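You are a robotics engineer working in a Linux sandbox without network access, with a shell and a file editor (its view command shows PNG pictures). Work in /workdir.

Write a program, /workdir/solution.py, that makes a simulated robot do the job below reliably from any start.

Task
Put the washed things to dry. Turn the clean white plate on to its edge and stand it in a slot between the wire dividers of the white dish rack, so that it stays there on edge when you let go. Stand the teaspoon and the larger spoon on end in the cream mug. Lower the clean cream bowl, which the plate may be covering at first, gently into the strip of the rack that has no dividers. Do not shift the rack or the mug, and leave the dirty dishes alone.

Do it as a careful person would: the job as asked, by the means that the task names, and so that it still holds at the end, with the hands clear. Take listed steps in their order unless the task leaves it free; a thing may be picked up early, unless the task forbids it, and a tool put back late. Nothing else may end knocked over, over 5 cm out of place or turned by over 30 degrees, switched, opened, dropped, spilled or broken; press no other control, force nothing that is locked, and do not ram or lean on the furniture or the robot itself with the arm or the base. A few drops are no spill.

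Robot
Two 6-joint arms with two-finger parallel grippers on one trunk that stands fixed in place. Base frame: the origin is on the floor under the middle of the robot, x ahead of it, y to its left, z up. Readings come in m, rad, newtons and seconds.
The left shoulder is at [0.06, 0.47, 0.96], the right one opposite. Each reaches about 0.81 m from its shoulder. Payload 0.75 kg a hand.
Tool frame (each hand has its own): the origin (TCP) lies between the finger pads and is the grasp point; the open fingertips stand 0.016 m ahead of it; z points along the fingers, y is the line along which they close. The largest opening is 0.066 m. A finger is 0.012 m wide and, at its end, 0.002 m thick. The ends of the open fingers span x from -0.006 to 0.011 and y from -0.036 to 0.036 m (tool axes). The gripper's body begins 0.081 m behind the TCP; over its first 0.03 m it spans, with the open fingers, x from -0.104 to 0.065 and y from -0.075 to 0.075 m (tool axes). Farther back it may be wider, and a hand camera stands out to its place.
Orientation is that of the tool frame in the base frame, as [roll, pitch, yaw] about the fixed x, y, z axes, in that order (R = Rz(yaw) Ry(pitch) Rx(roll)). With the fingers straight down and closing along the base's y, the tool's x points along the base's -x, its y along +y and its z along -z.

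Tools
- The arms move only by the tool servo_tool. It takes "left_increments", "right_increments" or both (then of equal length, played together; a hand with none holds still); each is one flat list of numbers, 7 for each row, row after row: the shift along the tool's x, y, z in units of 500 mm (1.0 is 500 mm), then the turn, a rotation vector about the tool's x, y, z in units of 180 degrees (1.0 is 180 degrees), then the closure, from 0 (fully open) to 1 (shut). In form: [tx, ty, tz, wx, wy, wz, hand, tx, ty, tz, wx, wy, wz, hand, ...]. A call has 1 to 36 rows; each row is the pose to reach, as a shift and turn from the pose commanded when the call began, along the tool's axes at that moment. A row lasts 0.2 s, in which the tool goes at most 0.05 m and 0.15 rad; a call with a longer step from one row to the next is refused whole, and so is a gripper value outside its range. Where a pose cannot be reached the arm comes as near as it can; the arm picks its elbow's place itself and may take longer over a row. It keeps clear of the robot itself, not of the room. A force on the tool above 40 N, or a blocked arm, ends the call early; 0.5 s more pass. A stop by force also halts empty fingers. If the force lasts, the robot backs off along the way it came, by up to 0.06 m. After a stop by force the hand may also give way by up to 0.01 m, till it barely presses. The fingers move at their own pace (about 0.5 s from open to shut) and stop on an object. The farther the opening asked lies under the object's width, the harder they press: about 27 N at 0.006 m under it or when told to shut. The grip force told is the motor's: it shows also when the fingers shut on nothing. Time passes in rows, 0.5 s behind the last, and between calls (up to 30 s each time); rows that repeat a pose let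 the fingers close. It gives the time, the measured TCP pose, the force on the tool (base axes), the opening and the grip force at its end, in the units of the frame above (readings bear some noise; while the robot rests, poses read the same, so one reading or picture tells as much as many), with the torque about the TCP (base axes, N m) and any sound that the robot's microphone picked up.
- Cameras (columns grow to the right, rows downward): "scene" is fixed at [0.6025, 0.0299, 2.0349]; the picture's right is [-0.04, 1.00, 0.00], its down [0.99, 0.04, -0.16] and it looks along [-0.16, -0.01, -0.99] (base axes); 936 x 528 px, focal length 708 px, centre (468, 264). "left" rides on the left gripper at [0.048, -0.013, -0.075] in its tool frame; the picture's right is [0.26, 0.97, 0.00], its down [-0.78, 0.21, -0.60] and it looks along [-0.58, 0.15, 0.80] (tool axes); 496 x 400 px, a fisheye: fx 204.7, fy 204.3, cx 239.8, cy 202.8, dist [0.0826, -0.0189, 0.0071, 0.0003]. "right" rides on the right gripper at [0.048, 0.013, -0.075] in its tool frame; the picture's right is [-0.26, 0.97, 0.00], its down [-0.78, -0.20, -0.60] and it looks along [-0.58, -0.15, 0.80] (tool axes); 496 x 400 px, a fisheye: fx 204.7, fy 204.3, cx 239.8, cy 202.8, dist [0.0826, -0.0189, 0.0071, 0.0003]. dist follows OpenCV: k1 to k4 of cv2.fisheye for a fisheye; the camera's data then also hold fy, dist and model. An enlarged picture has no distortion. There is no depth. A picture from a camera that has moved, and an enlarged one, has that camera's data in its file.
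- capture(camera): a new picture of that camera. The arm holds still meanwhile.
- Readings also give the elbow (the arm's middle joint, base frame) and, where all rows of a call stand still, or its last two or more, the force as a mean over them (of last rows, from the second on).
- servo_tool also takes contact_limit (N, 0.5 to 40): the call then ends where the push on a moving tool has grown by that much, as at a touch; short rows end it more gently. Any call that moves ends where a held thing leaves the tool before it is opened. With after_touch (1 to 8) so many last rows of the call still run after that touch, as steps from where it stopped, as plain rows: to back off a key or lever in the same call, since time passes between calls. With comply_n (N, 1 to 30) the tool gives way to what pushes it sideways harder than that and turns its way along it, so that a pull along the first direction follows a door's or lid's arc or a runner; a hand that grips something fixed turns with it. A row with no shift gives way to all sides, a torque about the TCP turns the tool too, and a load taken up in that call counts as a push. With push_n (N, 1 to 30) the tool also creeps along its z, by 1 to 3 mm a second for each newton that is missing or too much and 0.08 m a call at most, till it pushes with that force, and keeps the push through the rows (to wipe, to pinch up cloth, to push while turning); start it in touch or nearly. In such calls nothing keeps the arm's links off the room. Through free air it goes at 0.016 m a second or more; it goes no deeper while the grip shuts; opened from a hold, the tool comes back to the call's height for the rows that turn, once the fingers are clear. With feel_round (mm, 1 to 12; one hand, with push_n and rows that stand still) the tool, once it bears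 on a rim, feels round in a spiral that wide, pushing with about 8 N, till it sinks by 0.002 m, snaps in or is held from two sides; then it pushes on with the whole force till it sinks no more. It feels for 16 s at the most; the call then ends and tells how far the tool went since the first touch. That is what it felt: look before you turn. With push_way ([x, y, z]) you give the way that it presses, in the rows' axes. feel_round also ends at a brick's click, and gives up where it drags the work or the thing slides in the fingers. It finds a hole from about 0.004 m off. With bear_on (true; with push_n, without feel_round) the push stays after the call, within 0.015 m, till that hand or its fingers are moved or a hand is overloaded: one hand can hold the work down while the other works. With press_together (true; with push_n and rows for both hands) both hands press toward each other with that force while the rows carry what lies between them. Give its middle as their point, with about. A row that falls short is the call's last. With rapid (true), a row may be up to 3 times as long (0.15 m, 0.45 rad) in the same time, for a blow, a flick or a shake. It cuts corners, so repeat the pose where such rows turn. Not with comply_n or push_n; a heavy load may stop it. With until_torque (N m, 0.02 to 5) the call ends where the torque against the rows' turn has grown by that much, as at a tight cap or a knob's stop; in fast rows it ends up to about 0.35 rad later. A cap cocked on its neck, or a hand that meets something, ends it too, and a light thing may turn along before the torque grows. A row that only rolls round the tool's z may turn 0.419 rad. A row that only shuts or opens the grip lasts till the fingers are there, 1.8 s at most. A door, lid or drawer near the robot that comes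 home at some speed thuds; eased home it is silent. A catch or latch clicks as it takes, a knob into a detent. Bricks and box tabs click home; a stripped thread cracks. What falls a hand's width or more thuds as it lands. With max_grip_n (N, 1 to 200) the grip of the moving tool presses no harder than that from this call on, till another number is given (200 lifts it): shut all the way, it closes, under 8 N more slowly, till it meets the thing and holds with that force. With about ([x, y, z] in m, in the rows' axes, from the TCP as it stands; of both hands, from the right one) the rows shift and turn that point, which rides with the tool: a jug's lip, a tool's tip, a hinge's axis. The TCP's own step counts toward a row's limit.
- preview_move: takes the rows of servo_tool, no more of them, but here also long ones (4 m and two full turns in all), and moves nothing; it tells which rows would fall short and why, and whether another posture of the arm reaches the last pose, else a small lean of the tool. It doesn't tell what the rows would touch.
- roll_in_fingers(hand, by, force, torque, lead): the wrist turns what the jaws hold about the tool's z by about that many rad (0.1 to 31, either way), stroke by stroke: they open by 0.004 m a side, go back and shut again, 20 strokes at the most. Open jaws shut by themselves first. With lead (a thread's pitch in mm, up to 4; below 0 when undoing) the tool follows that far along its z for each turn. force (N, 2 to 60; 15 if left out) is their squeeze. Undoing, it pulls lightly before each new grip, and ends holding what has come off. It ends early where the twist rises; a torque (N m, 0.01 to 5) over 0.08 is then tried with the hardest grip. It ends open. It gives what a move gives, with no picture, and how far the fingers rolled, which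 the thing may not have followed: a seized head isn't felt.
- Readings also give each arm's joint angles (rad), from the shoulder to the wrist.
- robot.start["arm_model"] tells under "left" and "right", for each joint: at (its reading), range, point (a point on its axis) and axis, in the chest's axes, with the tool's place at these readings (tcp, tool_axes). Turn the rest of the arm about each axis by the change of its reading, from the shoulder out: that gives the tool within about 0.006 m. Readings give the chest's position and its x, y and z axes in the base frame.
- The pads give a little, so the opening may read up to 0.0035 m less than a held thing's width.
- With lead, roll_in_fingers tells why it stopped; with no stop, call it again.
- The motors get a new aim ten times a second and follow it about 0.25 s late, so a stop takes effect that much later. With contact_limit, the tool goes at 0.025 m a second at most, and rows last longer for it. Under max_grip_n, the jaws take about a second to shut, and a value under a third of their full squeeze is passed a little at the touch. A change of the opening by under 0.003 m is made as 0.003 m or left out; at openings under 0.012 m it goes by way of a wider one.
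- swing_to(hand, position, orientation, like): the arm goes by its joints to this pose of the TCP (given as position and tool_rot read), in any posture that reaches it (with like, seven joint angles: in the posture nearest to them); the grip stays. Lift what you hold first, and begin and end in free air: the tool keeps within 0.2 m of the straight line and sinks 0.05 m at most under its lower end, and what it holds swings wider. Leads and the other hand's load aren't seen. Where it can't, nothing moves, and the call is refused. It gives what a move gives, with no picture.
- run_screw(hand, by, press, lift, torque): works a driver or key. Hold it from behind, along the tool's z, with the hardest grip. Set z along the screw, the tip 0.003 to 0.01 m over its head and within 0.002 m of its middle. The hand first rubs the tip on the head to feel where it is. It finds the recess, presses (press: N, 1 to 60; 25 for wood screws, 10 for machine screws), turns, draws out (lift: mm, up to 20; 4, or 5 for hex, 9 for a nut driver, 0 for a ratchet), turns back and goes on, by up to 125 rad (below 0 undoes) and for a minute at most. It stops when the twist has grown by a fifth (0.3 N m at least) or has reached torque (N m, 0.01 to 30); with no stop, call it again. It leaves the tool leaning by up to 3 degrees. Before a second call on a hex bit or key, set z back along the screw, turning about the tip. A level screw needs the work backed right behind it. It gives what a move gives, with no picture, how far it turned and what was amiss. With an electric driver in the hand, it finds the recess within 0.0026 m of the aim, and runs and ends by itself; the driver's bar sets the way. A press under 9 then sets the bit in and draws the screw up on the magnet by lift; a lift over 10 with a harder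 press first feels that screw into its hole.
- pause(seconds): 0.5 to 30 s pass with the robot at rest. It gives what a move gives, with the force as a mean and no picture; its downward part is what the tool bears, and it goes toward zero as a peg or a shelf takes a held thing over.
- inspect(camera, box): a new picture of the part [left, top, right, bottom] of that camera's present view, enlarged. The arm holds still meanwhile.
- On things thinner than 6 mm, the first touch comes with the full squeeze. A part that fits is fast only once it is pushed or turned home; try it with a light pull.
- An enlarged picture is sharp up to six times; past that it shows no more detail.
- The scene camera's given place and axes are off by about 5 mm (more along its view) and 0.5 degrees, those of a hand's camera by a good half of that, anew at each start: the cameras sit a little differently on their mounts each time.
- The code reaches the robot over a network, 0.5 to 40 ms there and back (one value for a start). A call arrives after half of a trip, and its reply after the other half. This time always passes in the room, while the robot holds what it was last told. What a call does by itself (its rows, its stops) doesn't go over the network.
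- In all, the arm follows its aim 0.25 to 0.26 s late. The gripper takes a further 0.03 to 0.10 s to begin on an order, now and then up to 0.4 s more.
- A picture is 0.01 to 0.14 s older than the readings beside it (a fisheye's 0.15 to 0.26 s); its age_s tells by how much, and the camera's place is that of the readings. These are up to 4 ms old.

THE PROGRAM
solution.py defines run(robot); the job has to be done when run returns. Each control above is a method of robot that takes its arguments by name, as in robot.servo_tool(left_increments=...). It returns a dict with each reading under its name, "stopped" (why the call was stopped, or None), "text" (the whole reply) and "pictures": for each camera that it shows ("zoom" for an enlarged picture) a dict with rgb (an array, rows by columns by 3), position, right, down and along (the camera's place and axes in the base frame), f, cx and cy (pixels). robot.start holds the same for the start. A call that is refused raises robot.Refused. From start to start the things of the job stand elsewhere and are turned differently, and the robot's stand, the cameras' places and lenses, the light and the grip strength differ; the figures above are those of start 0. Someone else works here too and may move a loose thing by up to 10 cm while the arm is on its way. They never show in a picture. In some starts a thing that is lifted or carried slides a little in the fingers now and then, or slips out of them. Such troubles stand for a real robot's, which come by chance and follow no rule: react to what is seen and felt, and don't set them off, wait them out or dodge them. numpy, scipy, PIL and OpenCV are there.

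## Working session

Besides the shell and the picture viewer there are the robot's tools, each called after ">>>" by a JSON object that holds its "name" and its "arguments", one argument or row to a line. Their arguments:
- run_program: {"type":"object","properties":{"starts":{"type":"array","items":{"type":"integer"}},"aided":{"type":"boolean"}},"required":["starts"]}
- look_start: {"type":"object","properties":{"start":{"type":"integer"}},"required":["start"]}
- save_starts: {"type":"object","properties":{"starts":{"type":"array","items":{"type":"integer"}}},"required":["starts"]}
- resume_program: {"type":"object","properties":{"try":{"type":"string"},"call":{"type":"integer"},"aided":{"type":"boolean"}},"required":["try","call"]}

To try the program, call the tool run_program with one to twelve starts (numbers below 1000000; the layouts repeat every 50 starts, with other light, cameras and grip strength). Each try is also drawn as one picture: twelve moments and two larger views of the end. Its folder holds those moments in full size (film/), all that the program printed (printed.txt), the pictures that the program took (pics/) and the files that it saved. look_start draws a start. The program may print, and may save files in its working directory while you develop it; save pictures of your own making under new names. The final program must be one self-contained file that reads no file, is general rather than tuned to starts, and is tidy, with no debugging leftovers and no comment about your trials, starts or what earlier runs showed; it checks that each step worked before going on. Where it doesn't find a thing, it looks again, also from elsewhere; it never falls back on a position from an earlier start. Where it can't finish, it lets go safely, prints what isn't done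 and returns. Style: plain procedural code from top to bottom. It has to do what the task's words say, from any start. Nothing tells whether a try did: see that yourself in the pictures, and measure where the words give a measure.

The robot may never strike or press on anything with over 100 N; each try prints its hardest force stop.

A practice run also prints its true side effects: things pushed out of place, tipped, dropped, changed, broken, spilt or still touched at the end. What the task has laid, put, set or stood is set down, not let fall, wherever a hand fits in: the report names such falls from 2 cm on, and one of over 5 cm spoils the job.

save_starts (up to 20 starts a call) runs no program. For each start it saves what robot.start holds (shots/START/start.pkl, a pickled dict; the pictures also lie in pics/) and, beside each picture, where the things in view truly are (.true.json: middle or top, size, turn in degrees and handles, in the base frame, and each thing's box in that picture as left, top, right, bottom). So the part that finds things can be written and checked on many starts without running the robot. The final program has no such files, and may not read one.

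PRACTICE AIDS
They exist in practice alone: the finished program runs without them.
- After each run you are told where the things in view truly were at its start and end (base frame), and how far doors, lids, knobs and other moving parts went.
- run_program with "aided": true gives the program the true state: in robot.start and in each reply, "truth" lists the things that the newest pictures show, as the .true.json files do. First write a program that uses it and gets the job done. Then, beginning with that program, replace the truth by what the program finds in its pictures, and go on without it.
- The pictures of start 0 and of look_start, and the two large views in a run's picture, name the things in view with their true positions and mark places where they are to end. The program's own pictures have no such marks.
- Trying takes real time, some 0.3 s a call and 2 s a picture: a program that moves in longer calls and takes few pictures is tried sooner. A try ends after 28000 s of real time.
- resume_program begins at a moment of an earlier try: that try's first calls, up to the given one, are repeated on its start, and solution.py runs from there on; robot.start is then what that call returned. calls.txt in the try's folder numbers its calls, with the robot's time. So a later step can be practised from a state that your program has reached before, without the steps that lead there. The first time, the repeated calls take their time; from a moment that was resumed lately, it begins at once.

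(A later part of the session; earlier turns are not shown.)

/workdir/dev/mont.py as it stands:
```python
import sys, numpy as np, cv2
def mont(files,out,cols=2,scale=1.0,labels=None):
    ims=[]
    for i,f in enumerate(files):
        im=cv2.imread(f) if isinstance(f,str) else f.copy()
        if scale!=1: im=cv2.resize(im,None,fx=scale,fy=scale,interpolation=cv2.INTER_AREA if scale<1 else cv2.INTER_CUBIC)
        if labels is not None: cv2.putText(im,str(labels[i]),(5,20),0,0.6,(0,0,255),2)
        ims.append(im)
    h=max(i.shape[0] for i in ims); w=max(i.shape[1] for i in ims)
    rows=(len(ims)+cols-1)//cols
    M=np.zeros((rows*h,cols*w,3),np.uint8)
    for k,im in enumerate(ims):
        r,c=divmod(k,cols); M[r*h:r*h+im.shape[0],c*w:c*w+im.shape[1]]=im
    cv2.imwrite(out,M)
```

View /workdir/view/m0.png

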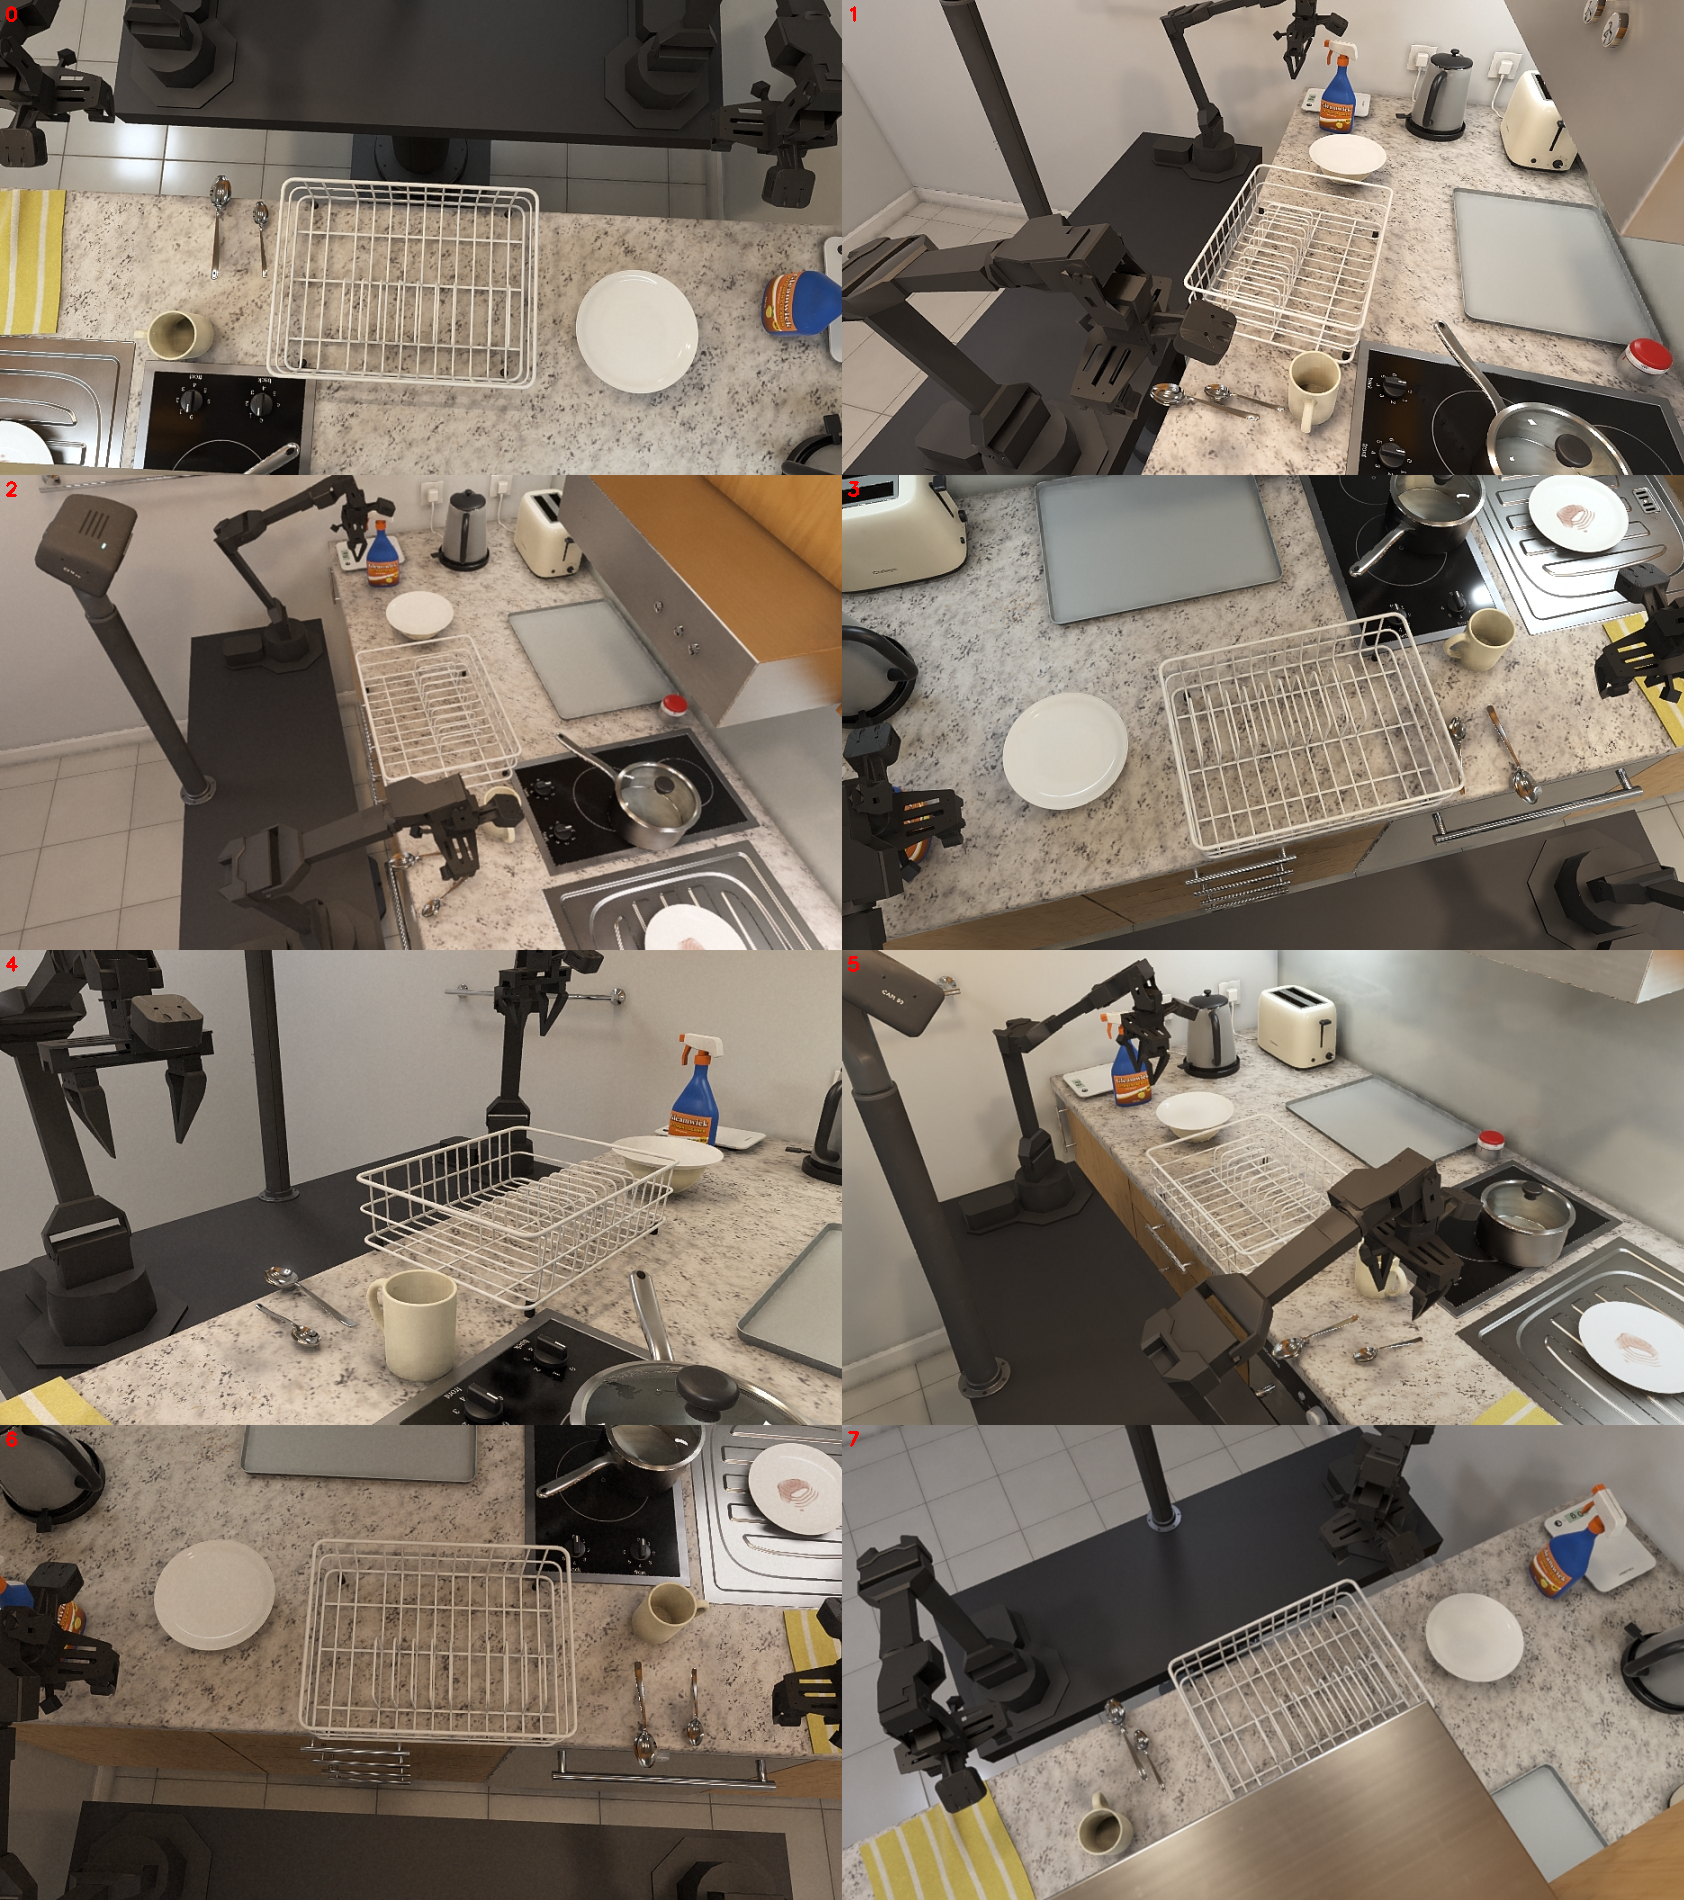

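View /workdir/view/m1.png

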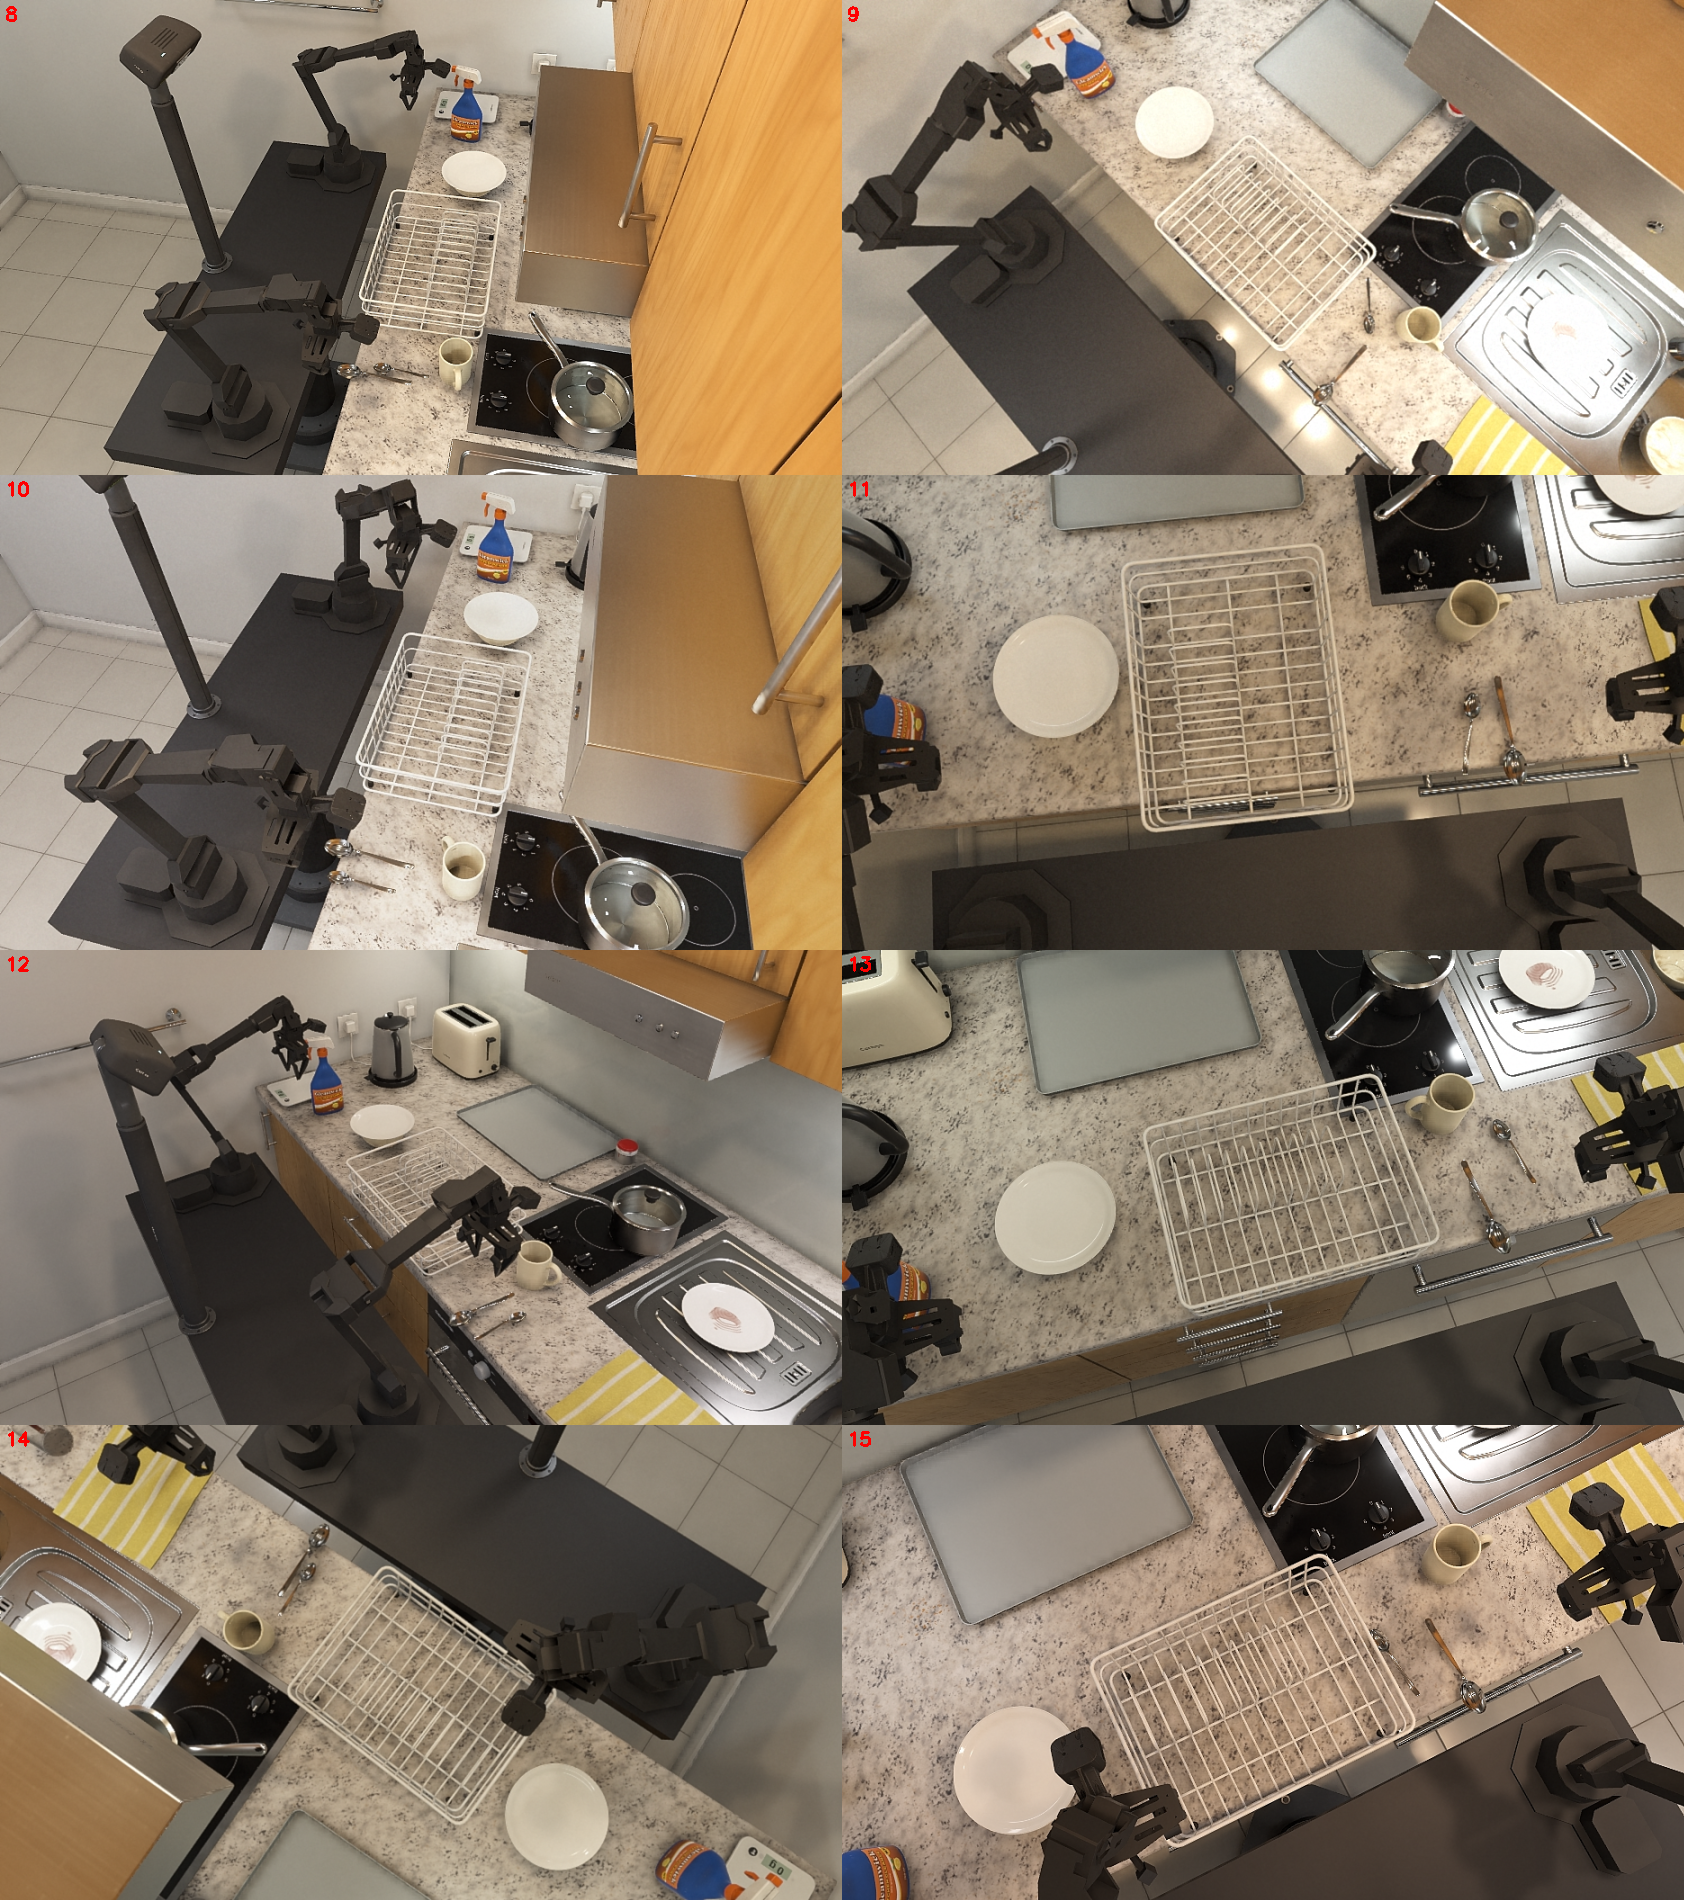

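```bash
cd /workdir; cat > dev/truth.py <<'E'
import json, numpy as np
def truth(i):
    T={}
    for c in ['scene','left','right']:
        for t in json.load(open(f'/workdir/shots/{i}/pics/000_{c}.true.json'))['things']:
            n=t['name']
            if n=='dish rack':
                n={0.27:'slots',0.38:'strip',0.42:'rack'}[t['size'][0]]
            T[n]=t
    return T
E
python3 - <<'E'
import sys,json; sys.path.insert(0,'/workdir/dev')
from truth import truth
import numpy as np
allo={}
for i in range(40):
    T=truth(i)
    p=json.load(open(f'/workdir/shots/{i}/pics/000_scene.json'))
    def s(n):
        if n not in T: return '      -          '
        t=T[n]; c=t.get('centre',t.get('top'))
        return '%.3f %6.3f %4d'%(c[0],c[1],t['yaw'])
    print('%2d'%i,'P',s('side plate'),'%.2f'%T['side plate']['centre'][2],'B',s('cereal bowl'),'|Sl',s('slots'),'St',s('strip'),'|M',s('mug'),'|S',s('spoon'),'T',s('teaspoon'),'|spray',s('spray bottle'))
    for n,t in T.items(): allo.setdefault(n,[]).append(t.get('size'))
for n,v in allo.items(): print(n,len(v),set(map(str,v)))
E
```

```text
 0 P 0.560  0.380  -90 0.97 B 0.560  0.380  -90 |Sl 0.548  0.040  -90 St 0.417  0.000  -90 |M 0.604 -0.390  -88 |S 0.409 -0.345 -180 T 0.427 -0.264 -172 |spray 0.500  0.655  -10
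 1 P 0.460  0.380  -90 0.97 B 0.460  0.380  -90 |Sl       -           St 0.485 -0.015   85 |M 0.480 -0.318  -90 |S 0.309 -0.345 -180 T 0.370 -0.320 -180 |spray 0.400  0.655  -10
 2 P 0.460  0.380  -90 0.97 B 0.460  0.380  -90 |Sl 0.448  0.040  -90 St 0.317  0.000  -90 |M 0.480 -0.318  -90 |S 0.309 -0.345 -180 T 0.322 -0.436 -151 |spray 0.400  0.655  -10
 3 P 0.460  0.330  -90 0.97 B       -           |Sl 0.448 -0.010  -90 St 0.317 -0.050  -90 |M 0.507 -0.391   88 |S 0.309 -0.395 -180 T 0.325 -0.309  -15 |spray 0.400  0.605  -10
 4 P 0.460  0.430  -90 0.97 B 0.460  0.430  -90 |Sl 0.448  0.090  -90 St 0.317  0.050  -90 |M 0.491 -0.293 -175 |S 0.309 -0.295 -180 T 0.339 -0.353   -4 |spray       -          
 5 P 0.460  0.430  -90 0.97 B 0.460  0.430  -90 |Sl 0.448  0.090  -90 St 0.317  0.050  -90 |M 0.480 -0.268  -90 |S 0.309 -0.295 -180 T 0.395 -0.385  169 |spray       -          
 6 P 0.510  0.380  -90 0.97 B       -           |Sl 0.395 -0.035   91 St 0.525  0.007   91 |M 0.526 -0.393  -80 |S 0.359 -0.345 -180 T 0.375 -0.436  174 |spray 0.450  0.655  -10
 7 P 0.460  0.430  -90 0.97 B       -           |Sl 0.448  0.090  -90 St 0.317  0.050  -90 |M 0.450 -0.387  170 |S 0.309 -0.295 -180 T 0.370 -0.270 -180 |spray       -          
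 8 P 0.510  0.380  -90 0.97 B 0.510  0.380  -90 |Sl 0.498  0.040  -90 St 0.367  0.000  -90 |M 0.554 -0.316  -77 |S 0.359 -0.345 -180 T 0.420 -0.320 -180 |spray 0.450  0.655  -10
 9 P 0.560  0.380  -90 0.97 B 0.560  0.380  -90 |Sl 0.548  0.040  -90 St 0.417  0.000  -90 |M 0.611 -0.408  -95 |S 0.409 -0.345 -180 T 0.578 -0.284 -138 |spray 0.500  0.655  -10
10 P 0.510  0.380  -90 0.97 B 0.510  0.380  -90 |Sl 0.498  0.040  -90 St 0.367  0.000  -90 |M 0.540 -0.342  131 |S 0.359 -0.345 -180 T 0.361 -0.405 -179 |spray       -          
11 P 0.460  0.330  -90 0.97 B       -           |Sl       -           St 0.416 -0.034    0 |M 0.508 -0.360  -81 |S 0.309 -0.395 -180 T 0.309 -0.330  -14 |spray 0.400  0.605  -10
12 P 0.510  0.330  -90 0.97 B 0.510  0.330  -90 |Sl       -           St 0.367 -0.050  -90 |M 0.523 -0.399  -75 |S 0.359 -0.395 -180 T 0.362 -0.458   -4 |spray 0.450  0.605  -10
13 P 0.510  0.330  -90 0.97 B       -           |Sl 0.498 -0.010  -90 St 0.367 -0.050  -90 |M 0.552 -0.366   81 |S 0.359 -0.395 -180 T 0.444 -0.492   10 |spray 0.450  0.605  -10
14 P 0.460  0.430  -90 0.97 B       -           |Sl 0.458  0.120  -93 St 0.325  0.088  -93 |M 0.501 -0.298  -90 |S 0.309 -0.295 -180 T 0.370 -0.270 -180 |spray       -          
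15 P 0.460  0.380  -90 0.97 B       -           |Sl 0.448  0.040  -90 St 0.317  0.000  -90 |M 0.476 -0.436  -96 |S 0.309 -0.345 -180 T 0.357 -0.255    8 |spray       -          
16 P 0.460  0.330  -90 0.97 B 0.460  0.330  -90 |Sl 0.440 -0.021  -89 St 0.310 -0.064  -89 |M 0.485 -0.403  -12 |S 0.309 -0.395 -180 T 0.359 -0.500  102 |spray 0.400  0.605  -10
17 P 0.460  0.380  -90 0.97 B 0.460  0.380  -90 |Sl 0.447  0.032  -90 St 0.316 -0.008  -90 |M 0.480 -0.318  -90 |S 0.309 -0.345 -180 T 0.370 -0.320 -180 |spray       -          
18 P 0.460  0.330  -90 0.97 B 0.460  0.330  -90 |Sl 0.433 -0.019  -86 St 0.305 -0.068  -86 |M 0.493 -0.469  172 |S 0.309 -0.395 -180 T 0.370 -0.370 -180 |spray 0.400  0.605  -10
19 P 0.460  0.380  -90 0.97 B       -           |Sl 0.433  0.057  -96 St 0.298  0.030  -96 |M 0.504 -0.317  -99 |S 0.309 -0.345 -180 T 0.356 -0.264   29 |spray       -          
20 P 0.510  0.380  -90 0.97 B       -           |Sl 0.498  0.040  -90 St 0.367  0.000  -90 |M 0.542 -0.391   91 |S 0.359 -0.345 -180 T 0.415 -0.449  -85 |spray 0.450  0.655  -10
21 P 0.460  0.430  -90 0.97 B 0.460  0.430  -90 |Sl       -           St 0.317  0.050  -90 |M 0.505 -0.289  -86 |S 0.309 -0.295 -180 T 0.374 -0.237 -177 |spray       -          
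22 P 0.460  0.430  -90 0.97 B       -           |Sl 0.448  0.090  -90 St 0.317  0.050  -90 |M 0.493 -0.356  114 |S 0.309 -0.295 -180 T 0.344 -0.192  178 |spray       -          
23 P 0.510  0.430  -90 0.97 B 0.510  0.430  -90 |Sl 0.483  0.108  -89 St 0.353  0.066  -89 |M 0.529 -0.335  -73 |S 0.359 -0.295 -180 T 0.382 -0.388  -37 |spray       -          
24 P 0.460  0.380  -90 0.97 B       -           |Sl 0.448  0.040  -90 St 0.317  0.000  -90 |M 0.495 -0.365 -176 |S 0.309 -0.345 -180 T 0.344 -0.460 -148 |spray 0.400  0.655  -10
25 P 0.460  0.380  -90 0.97 B 0.460  0.380  -90 |Sl 0.346 -0.027   84 St 0.481 -0.001   84 |M 0.480 -0.318  -90 |S 0.309 -0.345 -180 T 0.370 -0.320 -180 |spray 0.400  0.655  -10
26 P 0.460  0.380  -90 0.97 B       -           |Sl 0.448  0.040  -90 St 0.317  0.000  -90 |M 0.503 -0.302   88 |S 0.309 -0.345 -180 T 0.408 -0.446 -139 |spray 0.400  0.655  -10
27 P 0.460  0.380  -90 0.97 B 0.460  0.380  -90 |Sl 0.333 -0.060   96 St 0.460 -0.006   96 |M 0.500 -0.407   92 |S 0.309 -0.345 -180 T 0.350 -0.417   13 |spray 0.400  0.655  -10
28 P 0.510  0.380  -90 0.97 B       -           |Sl 0.498  0.040  -90 St 0.367  0.000  -90 |M 0.530 -0.318  -90 |S 0.359 -0.345 -180 T 0.355 -0.403  176 |spray 0.450  0.655  -10
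29 P 0.560  0.380  -90 0.97 B 0.560  0.380  -90 |Sl 0.548  0.040  -90 St 0.417  0.000  -90 |M 0.592 -0.424 -161 |S 0.409 -0.345 -180 T 0.470 -0.320 -180 |spray 0.500  0.655  -10
30 P 0.510  0.330  -90 0.97 B 0.510  0.330  -90 |Sl 0.498 -0.010  -90 St 0.367 -0.050  -90 |M 0.538 -0.465  -74 |S 0.359 -0.395 -180 T 0.463 -0.325 -162 |spray 0.450  0.605  -10
31 P 0.460  0.430  -90 0.97 B       -           |Sl 0.448  0.090  -90 St 0.317  0.050  -90 |M 0.507 -0.305 -108 |S 0.309 -0.295 -180 T 0.370 -0.270 -180 |spray       -          
32 P 0.460  0.330  -90 0.97 B 0.460  0.330  -90 |Sl 0.448 -0.010  -90 St 0.317 -0.050  -90 |M 0.509 -0.347 -102 |S 0.309 -0.395 -180 T 0.345 -0.452    2 |spray 0.400  0.605  -10
33 P 0.460  0.330  -90 0.97 B 0.460  0.330  -90 |Sl 0.448 -0.010  -90 St 0.317 -0.050  -90 |M 0.493 -0.345 -112 |S 0.309 -0.395 -180 T 0.352 -0.321  175 |spray 0.400  0.605  -10
34 P 0.460  0.380  -90 0.97 B 0.460  0.380  -90 |Sl 0.448  0.040  -90 St 0.317  0.000  -90 |M 0.477 -0.355  115 |S 0.309 -0.345 -180 T 0.319 -0.427 -152 |spray       -          
35 P 0.460  0.330  -90 0.97 B       -           |Sl 0.356 -0.053   94 St 0.484 -0.004   94 |M 0.480 -0.368  -90 |S 0.309 -0.395 -180 T 0.343 -0.482  -40 |spray 0.400  0.605  -10
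36 P 0.460  0.330  -90 0.97 B 0.460  0.330  -90 |Sl 0.448 -0.010  -90 St 0.317 -0.050  -90 |M 0.480 -0.368  -90 |S 0.309 -0.395 -180 T 0.356 -0.329  -15 |spray 0.400  0.605  -10
37 P 0.460  0.380  -90 0.97 B 0.460  0.380  -90 |Sl 0.433  0.077  -90 St 0.302  0.036  -90 |M 0.493 -0.380 -126 |S 0.309 -0.345 -180 T 0.334 -0.276  -10 |spray       -          
38 P 0.460  0.430  -90 0.97 B 0.460  0.430  -90 |Sl 0.448  0.090  -90 St 0.317  0.050  -90 |M 0.509 -0.255  -73 |S 0.309 -0.295 -180 T 0.337 -0.395   25 |spray       -          
39 P 0.510  0.380  -90 0.97 B       -           |Sl 0.498  0.040  -90 St 0.367  0.000  -90 |M 0.531 -0.398  170 |S 0.359 -0.345 -180 T 0.473 -0.283 -176 |spray 0.450  0.655  -10
side plate 40 {'[0.2, 0.197, 0.02]'}
slots 36 {'[0.27, 0.096]'}
teaspoon 40 {'[0.14, 0.029, 0.014]'}
drying mug 23 {'[0.051, 0.051]'}
spoon 40 {'[0.189, 0.039, 0.018]'}
cereal bowl 24 {'[0.15, 0.148, 0.068]'}
strip 40 {'[0.38, 0.134]'}
spray bottle 25 {'[0.111, 0.058, 0.27]'}
mug 40 {'[0.116, 0.078, 0.095]'}
dishwasher program dial 24 {'None'}
kitchen scale tare button 25 {'None'}
dish cloth 39 {'None'}
spray bottle trigger 21 {'None'}
front ring knob 28 {'None'}
kitchen scale 22 {'[0.17, 0.22, 0.018]'}
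kettle switch 14 {'None'}
back ring knob 4 {'None'}
rack 15 {'[0.42, 0.32, 0.125]'}
dishwasher power button 8 {'None'}
dishwasher start button 2 {'None'}
```

```bash
cd /workdir; cat > solution.py <<'E'
import os, time, pickle
import numpy as np
def show(r):
    print({k:v for k,v in r.items() if k not in('pictures','text','truth','arm_model')})
    print(r['text'])
    for c,p in r.get('pictures',{}).items():
        print(c,{a:(b.shape if a=='rgb' else b) for a,b in p.items()})
def run(robot):
    print(os.getcwd(), os.listdir('.'), os.path.exists('/workdir/dev/truth.py'))
    r=robot.inspect(camera='scene',box=[280,180,620,440]); show(r)
    r=robot.inspect(camera='scene',box=[140,180,320,410]); show(r)
    r=robot.inspect(camera='left',box=[100,100,300,300]); show(r)
    r=robot.servo_tool(left_increments=[0,0,0.02,0,0,0,0, 0,0,0.04,0,0,0,0.5]); show(r)
    r=robot.capture(camera='left'); show(r)
    r=robot.preview_move(left_increments=[-1.5,0,0.02,0,0,0,0]); show(r)
    r=robot.preview_move(left_increments=[-0.2,0,0.02,0,0,0,0]); show(r)
    r=robot.swing_to(hand='left',position=[0.35,0.3,1.2],orientation=[3.14,-0.3,3.14]); show(r)
    r=robot.pause(seconds=0.5); show(r)
    r=robot.inspect(camera='left',box=[0,0,496,400]); show(r)
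    r=robot.inspect(camera='left',box=[200,160,280,240]); show(r)
E
```

```text
(no output)
```

>>> {"name": "run_program", "arguments": {
  "starts": [0],
  "aided": true
}}

```text
start 0: the program crashed; ended at 1 s after 8 calls; force stops 0; side effects: none; picture: runs/003_start0/film.png
truly, at the start (base frame, m): side plate middle [0.56, 0.38, 0.972], turned -90.0 degrees; dish rack top [0.548, 0.04, 0.924], turned -90.0 degrees; teaspoon middle [0.427, -0.264, 0.907], turned -172.0 degrees; drying mug top [0.603, -0.372, 0.907], turned -88.0 degrees; spoon middle [0.409, -0.345, 0.909], turned -180.0 degrees; cereal bowl middle [0.56, 0.38, 0.934], turned -90.0 degrees; dish rack top [0.417, 0.0, 0.924], turned -90.0 degrees; spray bottle middle [0.5, 0.655, 1.035], turned -10.0 degrees; mug middle [0.604, -0.39, 0.947], turned -88.0 degrees; dishwasher program dial middle [0.363, -0.413, 0.782], turned to 0.0 degrees (shut 0.0, open 240.0); kitchen scale tare button middle [0.399, 0.765, 0.919], slid to -0.0 (shut 0.0, open 0.002); dish cloth middle [0.49, -0.747, 0.904], its own corners [[0.353, -0.63, 0.903], [0.367, -0.881, 0.904], [0.626, -0.867, 0.905], [0.609, -0.611, 0.903]], 100% lying open
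truly, at the end (base frame, m): side plate middle [0.56, 0.38, 0.972], turned -90.0 degrees; dish rack top [0.548, 0.04, 0.924], turned -90.0 degrees; teaspoon middle [0.427, -0.264, 0.907], turned -172.0 degrees; drying mug top [0.603, -0.372, 0.907], turned -88.0 degrees; spoon middle [0.409, -0.345, 0.909], turned -180.0 degrees; cereal bowl middle [0.56, 0.38, 0.934], turned -90.0 degrees; dish rack top [0.417, 0.0, 0.924], turned -90.0 degrees; spray bottle middle [0.5, 0.655, 1.035], turned -10.0 degrees; kitchen scale tare button middle [0.399, 0.765, 0.919], slid to -0.0 (shut 0.0, open 0.002); mug middle [0.604, -0.39, 0.947], turned -88.0 degrees; dishwasher program dial middle [0.363, -0.413, 0.782], turned to 0.0 degrees (shut 0.0, open 240.0); dish cloth middle [0.49, -0.747, 0.904], its own corners [[0.353, -0.63, 0.903], [0.367, -0.881, 0.904], [0.626, -0.867, 0.905], [0.609, -0.611, 0.903]], 100% lying open
truly, parts that move: dishwasher program dial turns from 0 (shut) to 240 (open) degrees: 0 at the start, 0 to 0 on the way, 0 at the end; kitchen scale tare button slides from 0 (shut) to 2 (open) mm: -0 at the start, -0 to -0 on the way, -0 at the end
t angles': [0.0, -0.337, 0.0, 1.585, 0.0, 1.901, -0.003], 'right_elbow': [0.017, -0.4701, 1.2629], "left joints allow a turn about the tool's z of": [2.967, -2.967], 'chest position': [0.0001, 0.0, 0.9599], 'chest axes': [[1.0, 0.0, 0.0], [0.0, 1.0, 0.0], [0.0, 0.0, 1.0]]}
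time: 1.1
left_position: [0.3033, 0.4706, 1.1361]
left_tool_rot: [3.14, -0.024, -3.14]
left_wrist_force: [10.6, 0.2, 8.4]
left_wrist_torque: [-0.04, 0.32, -0.01]
left_gripper_width: 0.0329
left_finger_force: 0.1
left_joint angles: [-0.002, -0.335, 0.0, 1.66, -0.002, 1.843, -0.002]
left_elbow: [0.0171, 0.4698, 1.263]
right_position: [0.3001, -0.4701, 1.1586]
right_tool_rot: [3.142, -0.005, -3.14]
right_wrist_force: [-1.3, 0.2, -1.7]
right_wrist_torque: [0.0, -0.31, -0.03]
right_gripper_width: 0.0661
right_finger_force: 0.1
right_joint angles: [0.0, -0.337, 0.0, 1.585, 0.0, 1.901, -0.003]
right_elbow: [0.017, -0.4701, 1.2629]
left joints allow a turn about the tool's z of: [2.967, -2.967]
chest position: [0.0001, 0.0, 0.9599]
chest axes: [[1.0, 0.0, 0.0], [0.0, 1.0, 0.0], [0.0, 0.0, 1.0]]
{'stopped': None, 'taken': ''}
taken
left {'position': array([0.2572, 0.4583, 1.2119]), 'right': array([-0.2573,  0.9663,  0.0079]), 'down': array([0.7899, 0.2056, 0.5778]), 'along': array([ 0.5567,  0.1549, -0.8161]), 'f': 204.7, 'cx': 239.8, 'cy': 202.8, 'fy': 204.3, 'dist': array([ 0.0826, -0.0189,  0.0071,  0.0003]), 'model': 'fisheye', 'age_s': 0.239, 'rgb': (400, 496, 3)}
{'stopped': None, 'left hand would fall short': 'row 1 (row 1: joint 5 at its end (1 is at the shoulder); short by 0.514 m and 0.0 rad; no clear posture reaches the last pose from here)'}
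left hand would fall short: row 1 (row 1: joint 5 at its end (1 is at the shoulder); short by 0.514 m and 0.0 rad; no clear posture reaches the last pose from here)
{'stopped': None, 'every row is in reach': ''}
every row is in reach
Traceback (most recent call last):
  File "solution.py", line 17, in run
    r=robot.swing_to(hand='left',position=[0.35,0.3,1.2],orientation=[3.14,-0.3,3.14]); show(r)
Refused: it found no way there; nothing moved
```

```bash
cd /workdir; ls -R runs/003_start0; head -c 2500 runs/003_start0/printed.txt; echo; cat runs/003_start0/calls.txt
```

```text
runs/003_start0:
calls.txt
film
film.png
pics
printed.txt
solution.py

runs/003_start0/film:
00_0s.png
01_0s.png
02_0s.png
03_0s.png
04_0s.png
05_0s.png
06_1s.png
07_1s.png
08_1s.png
09_1s.png
10_1s.png
11_1s.png

runs/003_start0/pics:
000_left.json
000_left.png
000_right.json
000_right.png
000_scene.json
000_scene.png
001_zoom.json
001_zoom.png
002_zoom.json
002_zoom.png
003_zoom.json
003_zoom.png
005_left.json
005_left.png
/workdir/runs/003_start0 ['.link', 'solution.py', 'printed.txt', 'pics'] True
{'stopped': None, '2.03 times; it has an f, cx and cy of its own': ''}
2.03 times; it has an f, cx and cy of its own
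zoom {'position': array([0.6025, 0.0299, 2.0349]), 'right': array([-0.0367,  0.9993,  0.    ]), 'down': array([ 0.9864,  0.0362, -0.1603]), 'along': array([-0.1602, -0.0059, -0.9871]), 'f': 1438.2, 'cx': 504.6, 'cy': 170.6, 'age_s': 0.053, 'rgb': (528, 936, 3)}
{'stopped': None, '2.30 times; it has an f, cx and cy of its own': ''}
2.30 times; it has an f, cx and cy of its own
zoom {'position': array([0.6025, 0.0299, 2.0349]), 'right': array([-0.0367,  0.9993,  0.    ]), 'down': array([ 0.9864,  0.0362, -0.1603]), 'along': array([-0.1602, -0.0059, -0.9871]), 'f': 1625.8, 'cx': 1014.4, 'cy': 192.8, 'age_s': 0.036, 'rgb': (528, 936, 3)}
{'stopped': None, '2.01 times; it has an f, cx and cy of its own': ''}
2.01 times; it has an f, cx and cy of its own
zoom {'position': array([0.2531, 0.4582, 1.2328]), 'right': array([-0.2574,  0.9663,  0.0038]), 'down': array([0.7797, 0.2053, 0.5916]), 'along': array([ 0.5708,  0.1552, -0.8063]), 'f': 411.4, 'cx': 355.3, 'cy': 255.9, 'age_s': 0.235, 'rgb': (496, 496, 3)}
{'stopped': None, 'time': 1.1, 'left_position': [0.3033, 0.4706, 1.1361], 'left_tool_rot': [3.14, -0.024, -3.14], 'left_wrist_force': [10.6, 0.2, 8.4], 'left_wrist_torque': [-0.04, 0.32, -0.01], 'left_gripper_width': 0.0329, 'left_finger_force': 0.1, 'left_joint angles': [-0.002, -0.335, 0.0, 1.66, -0.002, 1.843, -0.002], 'left_elbow': [0.0171, 0.4698, 1.263], 'right_position': [0.3001, -0.4701, 1.1586], 'right_tool_rot': [3.142, -0.005, -3.14], 'right_wrist_force': [-1.3, 0.2, -1.7], 'right_wrist_torque': [0.0, -0.31, -0.03], 'right_gripper_width': 0.0661, 'right_finger_force': 0.1, 'right_joint angles': [0.0, -0.337, 0.0, 1.585, 0.0, 1.901, -0.003], 'right_elbow': [0.017, -0.4701, 1.2629], "left joints allow a turn about the tool's z of": [2.967, -2.967], 'chest position':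 [0.0001, 0.0, 0.9599], 'chest axes': [[1.0, 0.0, 0.0], [0.0, 1.0, 0.0], [0.0, 0.0, 1.0]]}
time: 1.1
left_position: [0.3033, 0.4706, 1.1361]
left_tool_rot: [3.14, -0.024, -3.14]
left_wrist_force: [10.6, 0.2, 8.4]
left_wrist_torque: [-0.04, 0.32, -0.01]
left_gripper_width: 0.0329
left_finger_force: 0.1
left_joint angles: [-0.002, -0.335, 0.0, 1.66, -0.002, 1.843, -0.002]
left_elbow: [0.0171, 0.4698, 1.263]
right_position: [0.3001, -0.4701, 1.1586]
right_tool_rot: [3.142, -0.005, -3.14]
right_wrist_f
1 0.0 s inspect
2 0.1 s inspect
3 0.1 s inspect
4 1.1 s servo_tool
5 1.1 s capture
6 1.1 s preview_move
7 1.2 s preview_move
```

View /workdir/runs/003_start0/pics/001_zoom.png

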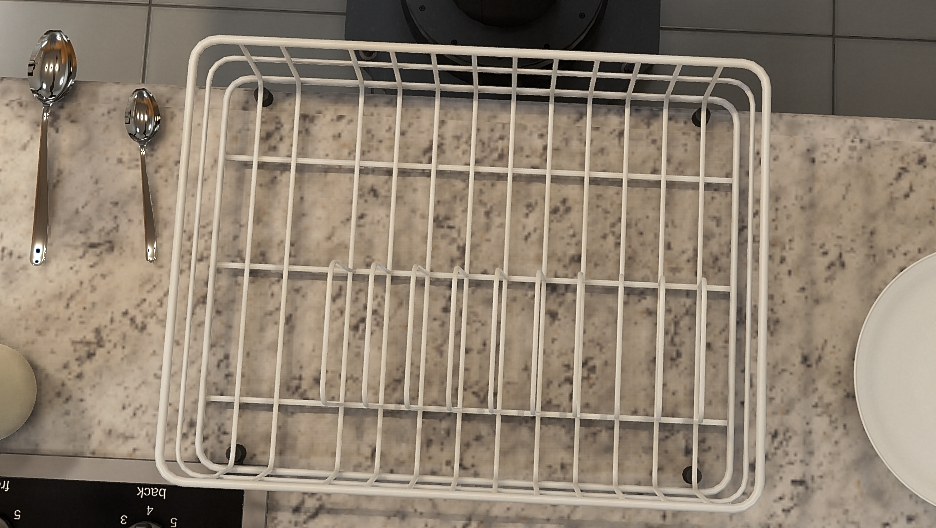

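View /workdir/runs/003_start0/pics/002_zoom.png

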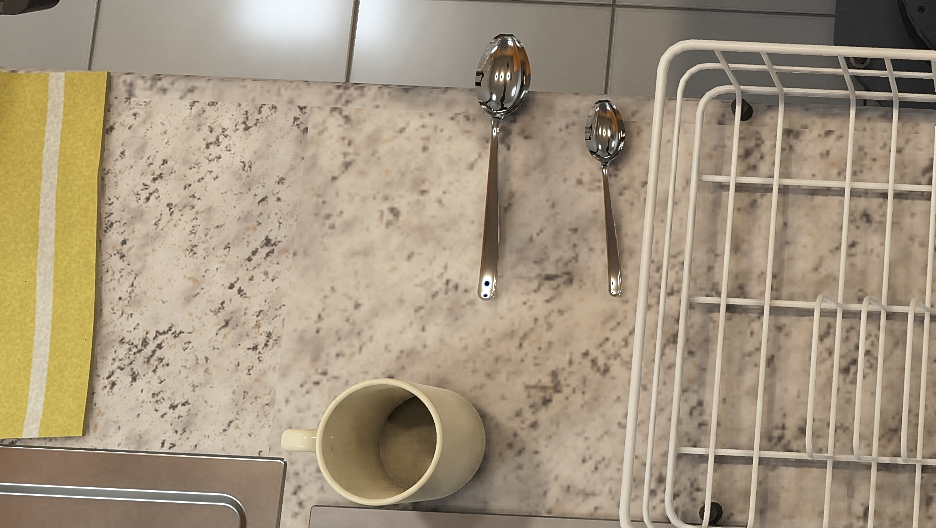

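View /workdir/runs/003_start0/pics/003_zoom.png

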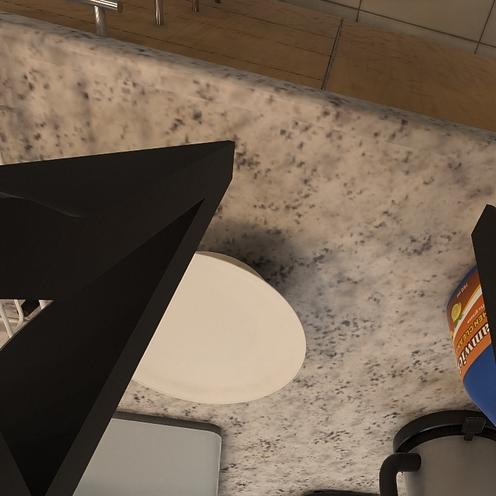

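View /workdir/runs/003_start0/film.png

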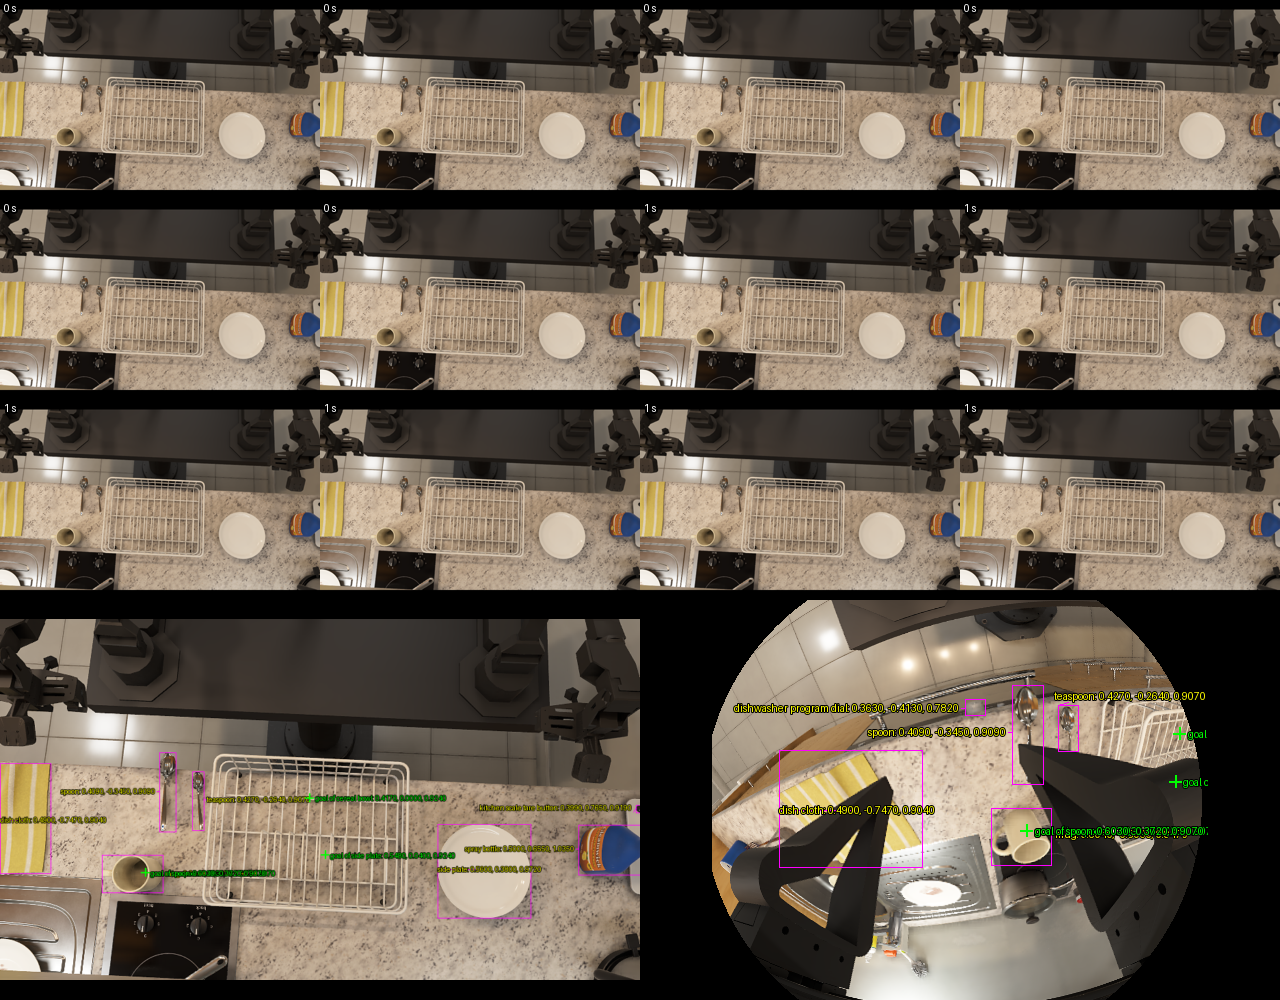

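```bash
cd /workdir; cat > dev/geo.py <<'E'
import numpy as np, cv2, json, pickle
from scipy.spatial.transform import Rotation as Rot
from scipy.optimize import least_squares
TOP=0.9
def load(path):
    p=json.load(open(path+'.json')); p={k:(np.array(v) if isinstance(v,list) else v) for k,v in p.items()}
    p['rgb']=cv2.imread(path+'.png')[:,:,::-1].copy(); return p
def camR(p):
    R=np.array([p['right'],p['down'],p['along']],float).T
    u,_,vt=np.linalg.svd(R); return u@vt
def project(p,X,pose=None):
    c,R=(np.asarray(p['position']),camR(p)) if pose is None else pose
    v=(np.asarray(X)-c)@R
    if p.get('model')=='fisheye':
        r=np.hypot(v[...,0],v[...,1])+1e-12; t=np.arctan2(r,v[...,2]); k=p['dist']; t2=t*t
        s=t*(1+t2*(k[0]+t2*(k[1]+t2*(k[2]+t2*k[3]))))/r
        return np.stack([p['f']*v[...,0]*s+p['cx']-.5,p['fy']*v[...,1]*s+p['cy']-.5],-1)
    z=np.maximum(v[...,2],1e-6)
    return np.stack([p['f']*v[...,0]/z+p['cx']-.5,p['f']*v[...,1]/z+p['cy']-.5],-1)
def rays(p,uv):
    uv=np.asarray(uv,float)
    x=(uv[...,0]+.5-p['cx'])/p['f']; y=(uv[...,1]+.5-p['cy'])/p.get('fy',p['f'])
    if p.get('model')=='fisheye':
        d=np.hypot(x,y)+1e-12; t=d.copy(); k=p['dist']
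        for _ in range(12):
            t2=t*t
            t=t-(t*(1+t2*(k[0]+t2*(k[1]+t2*(k[2]+t2*k[3]))))-d)/(1+t2*(3*k[0]+t2*(5*k[1]+t2*(7*k[2]+t2*9*k[3]))))
        return np.stack([x/d*np.sin(t),y/d*np.sin(t),np.cos(t)],-1)
    v=np.stack([x,y,np.ones_like(x)],-1); return v/np.linalg.norm(v,axis=-1,keepdims=True)
def onplane(p,uv,z=TOP,pose=None):
    c,R=(np.asarray(p['position']),camR(p)) if pose is None else pose
    d=rays(p,uv)@R.T
    return c+d*((z-c[2])/d[...,2])[...,None]
def ortho(p,box,res,z=TOP,pose=None,img=None):
    x0,x1,y0,y1=box
    X,Y=np.meshgrid(np.arange(x0,x1,res),np.arange(y0,y1,res),indexing='ij')
    uv=project(p,np.stack([X,Y,np.full_like(X,z)],-1),pose).astype(np.float32)
    return cv2.remap(p['rgb'] if img is None else img,uv[...,0],uv[...,1],cv2.INTER_CUBIC)
E
python3 - <<'E'
import sys; sys.path.insert(0,'/workdir/dev')
from geo import *
from mont import mont
from truth import truth
ims=[]
for s in (0,4,5):
    P=truth(s)['side plate']['centre']; ox,oy=P[0]-0.46,P[1]-0.38
    for c in ('scene','left','right'):
        p=load(f'/workdir/shots/{s}/pics/000_{c}')
        ims.append(ortho(p,(0.15+ox,0.9+ox,-0.8+oy,0.8+oy),0.0025)[:,:,::-1])
mont(ims,'/workdir/view/a.png',3)
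E
```

```text
(no output)
```

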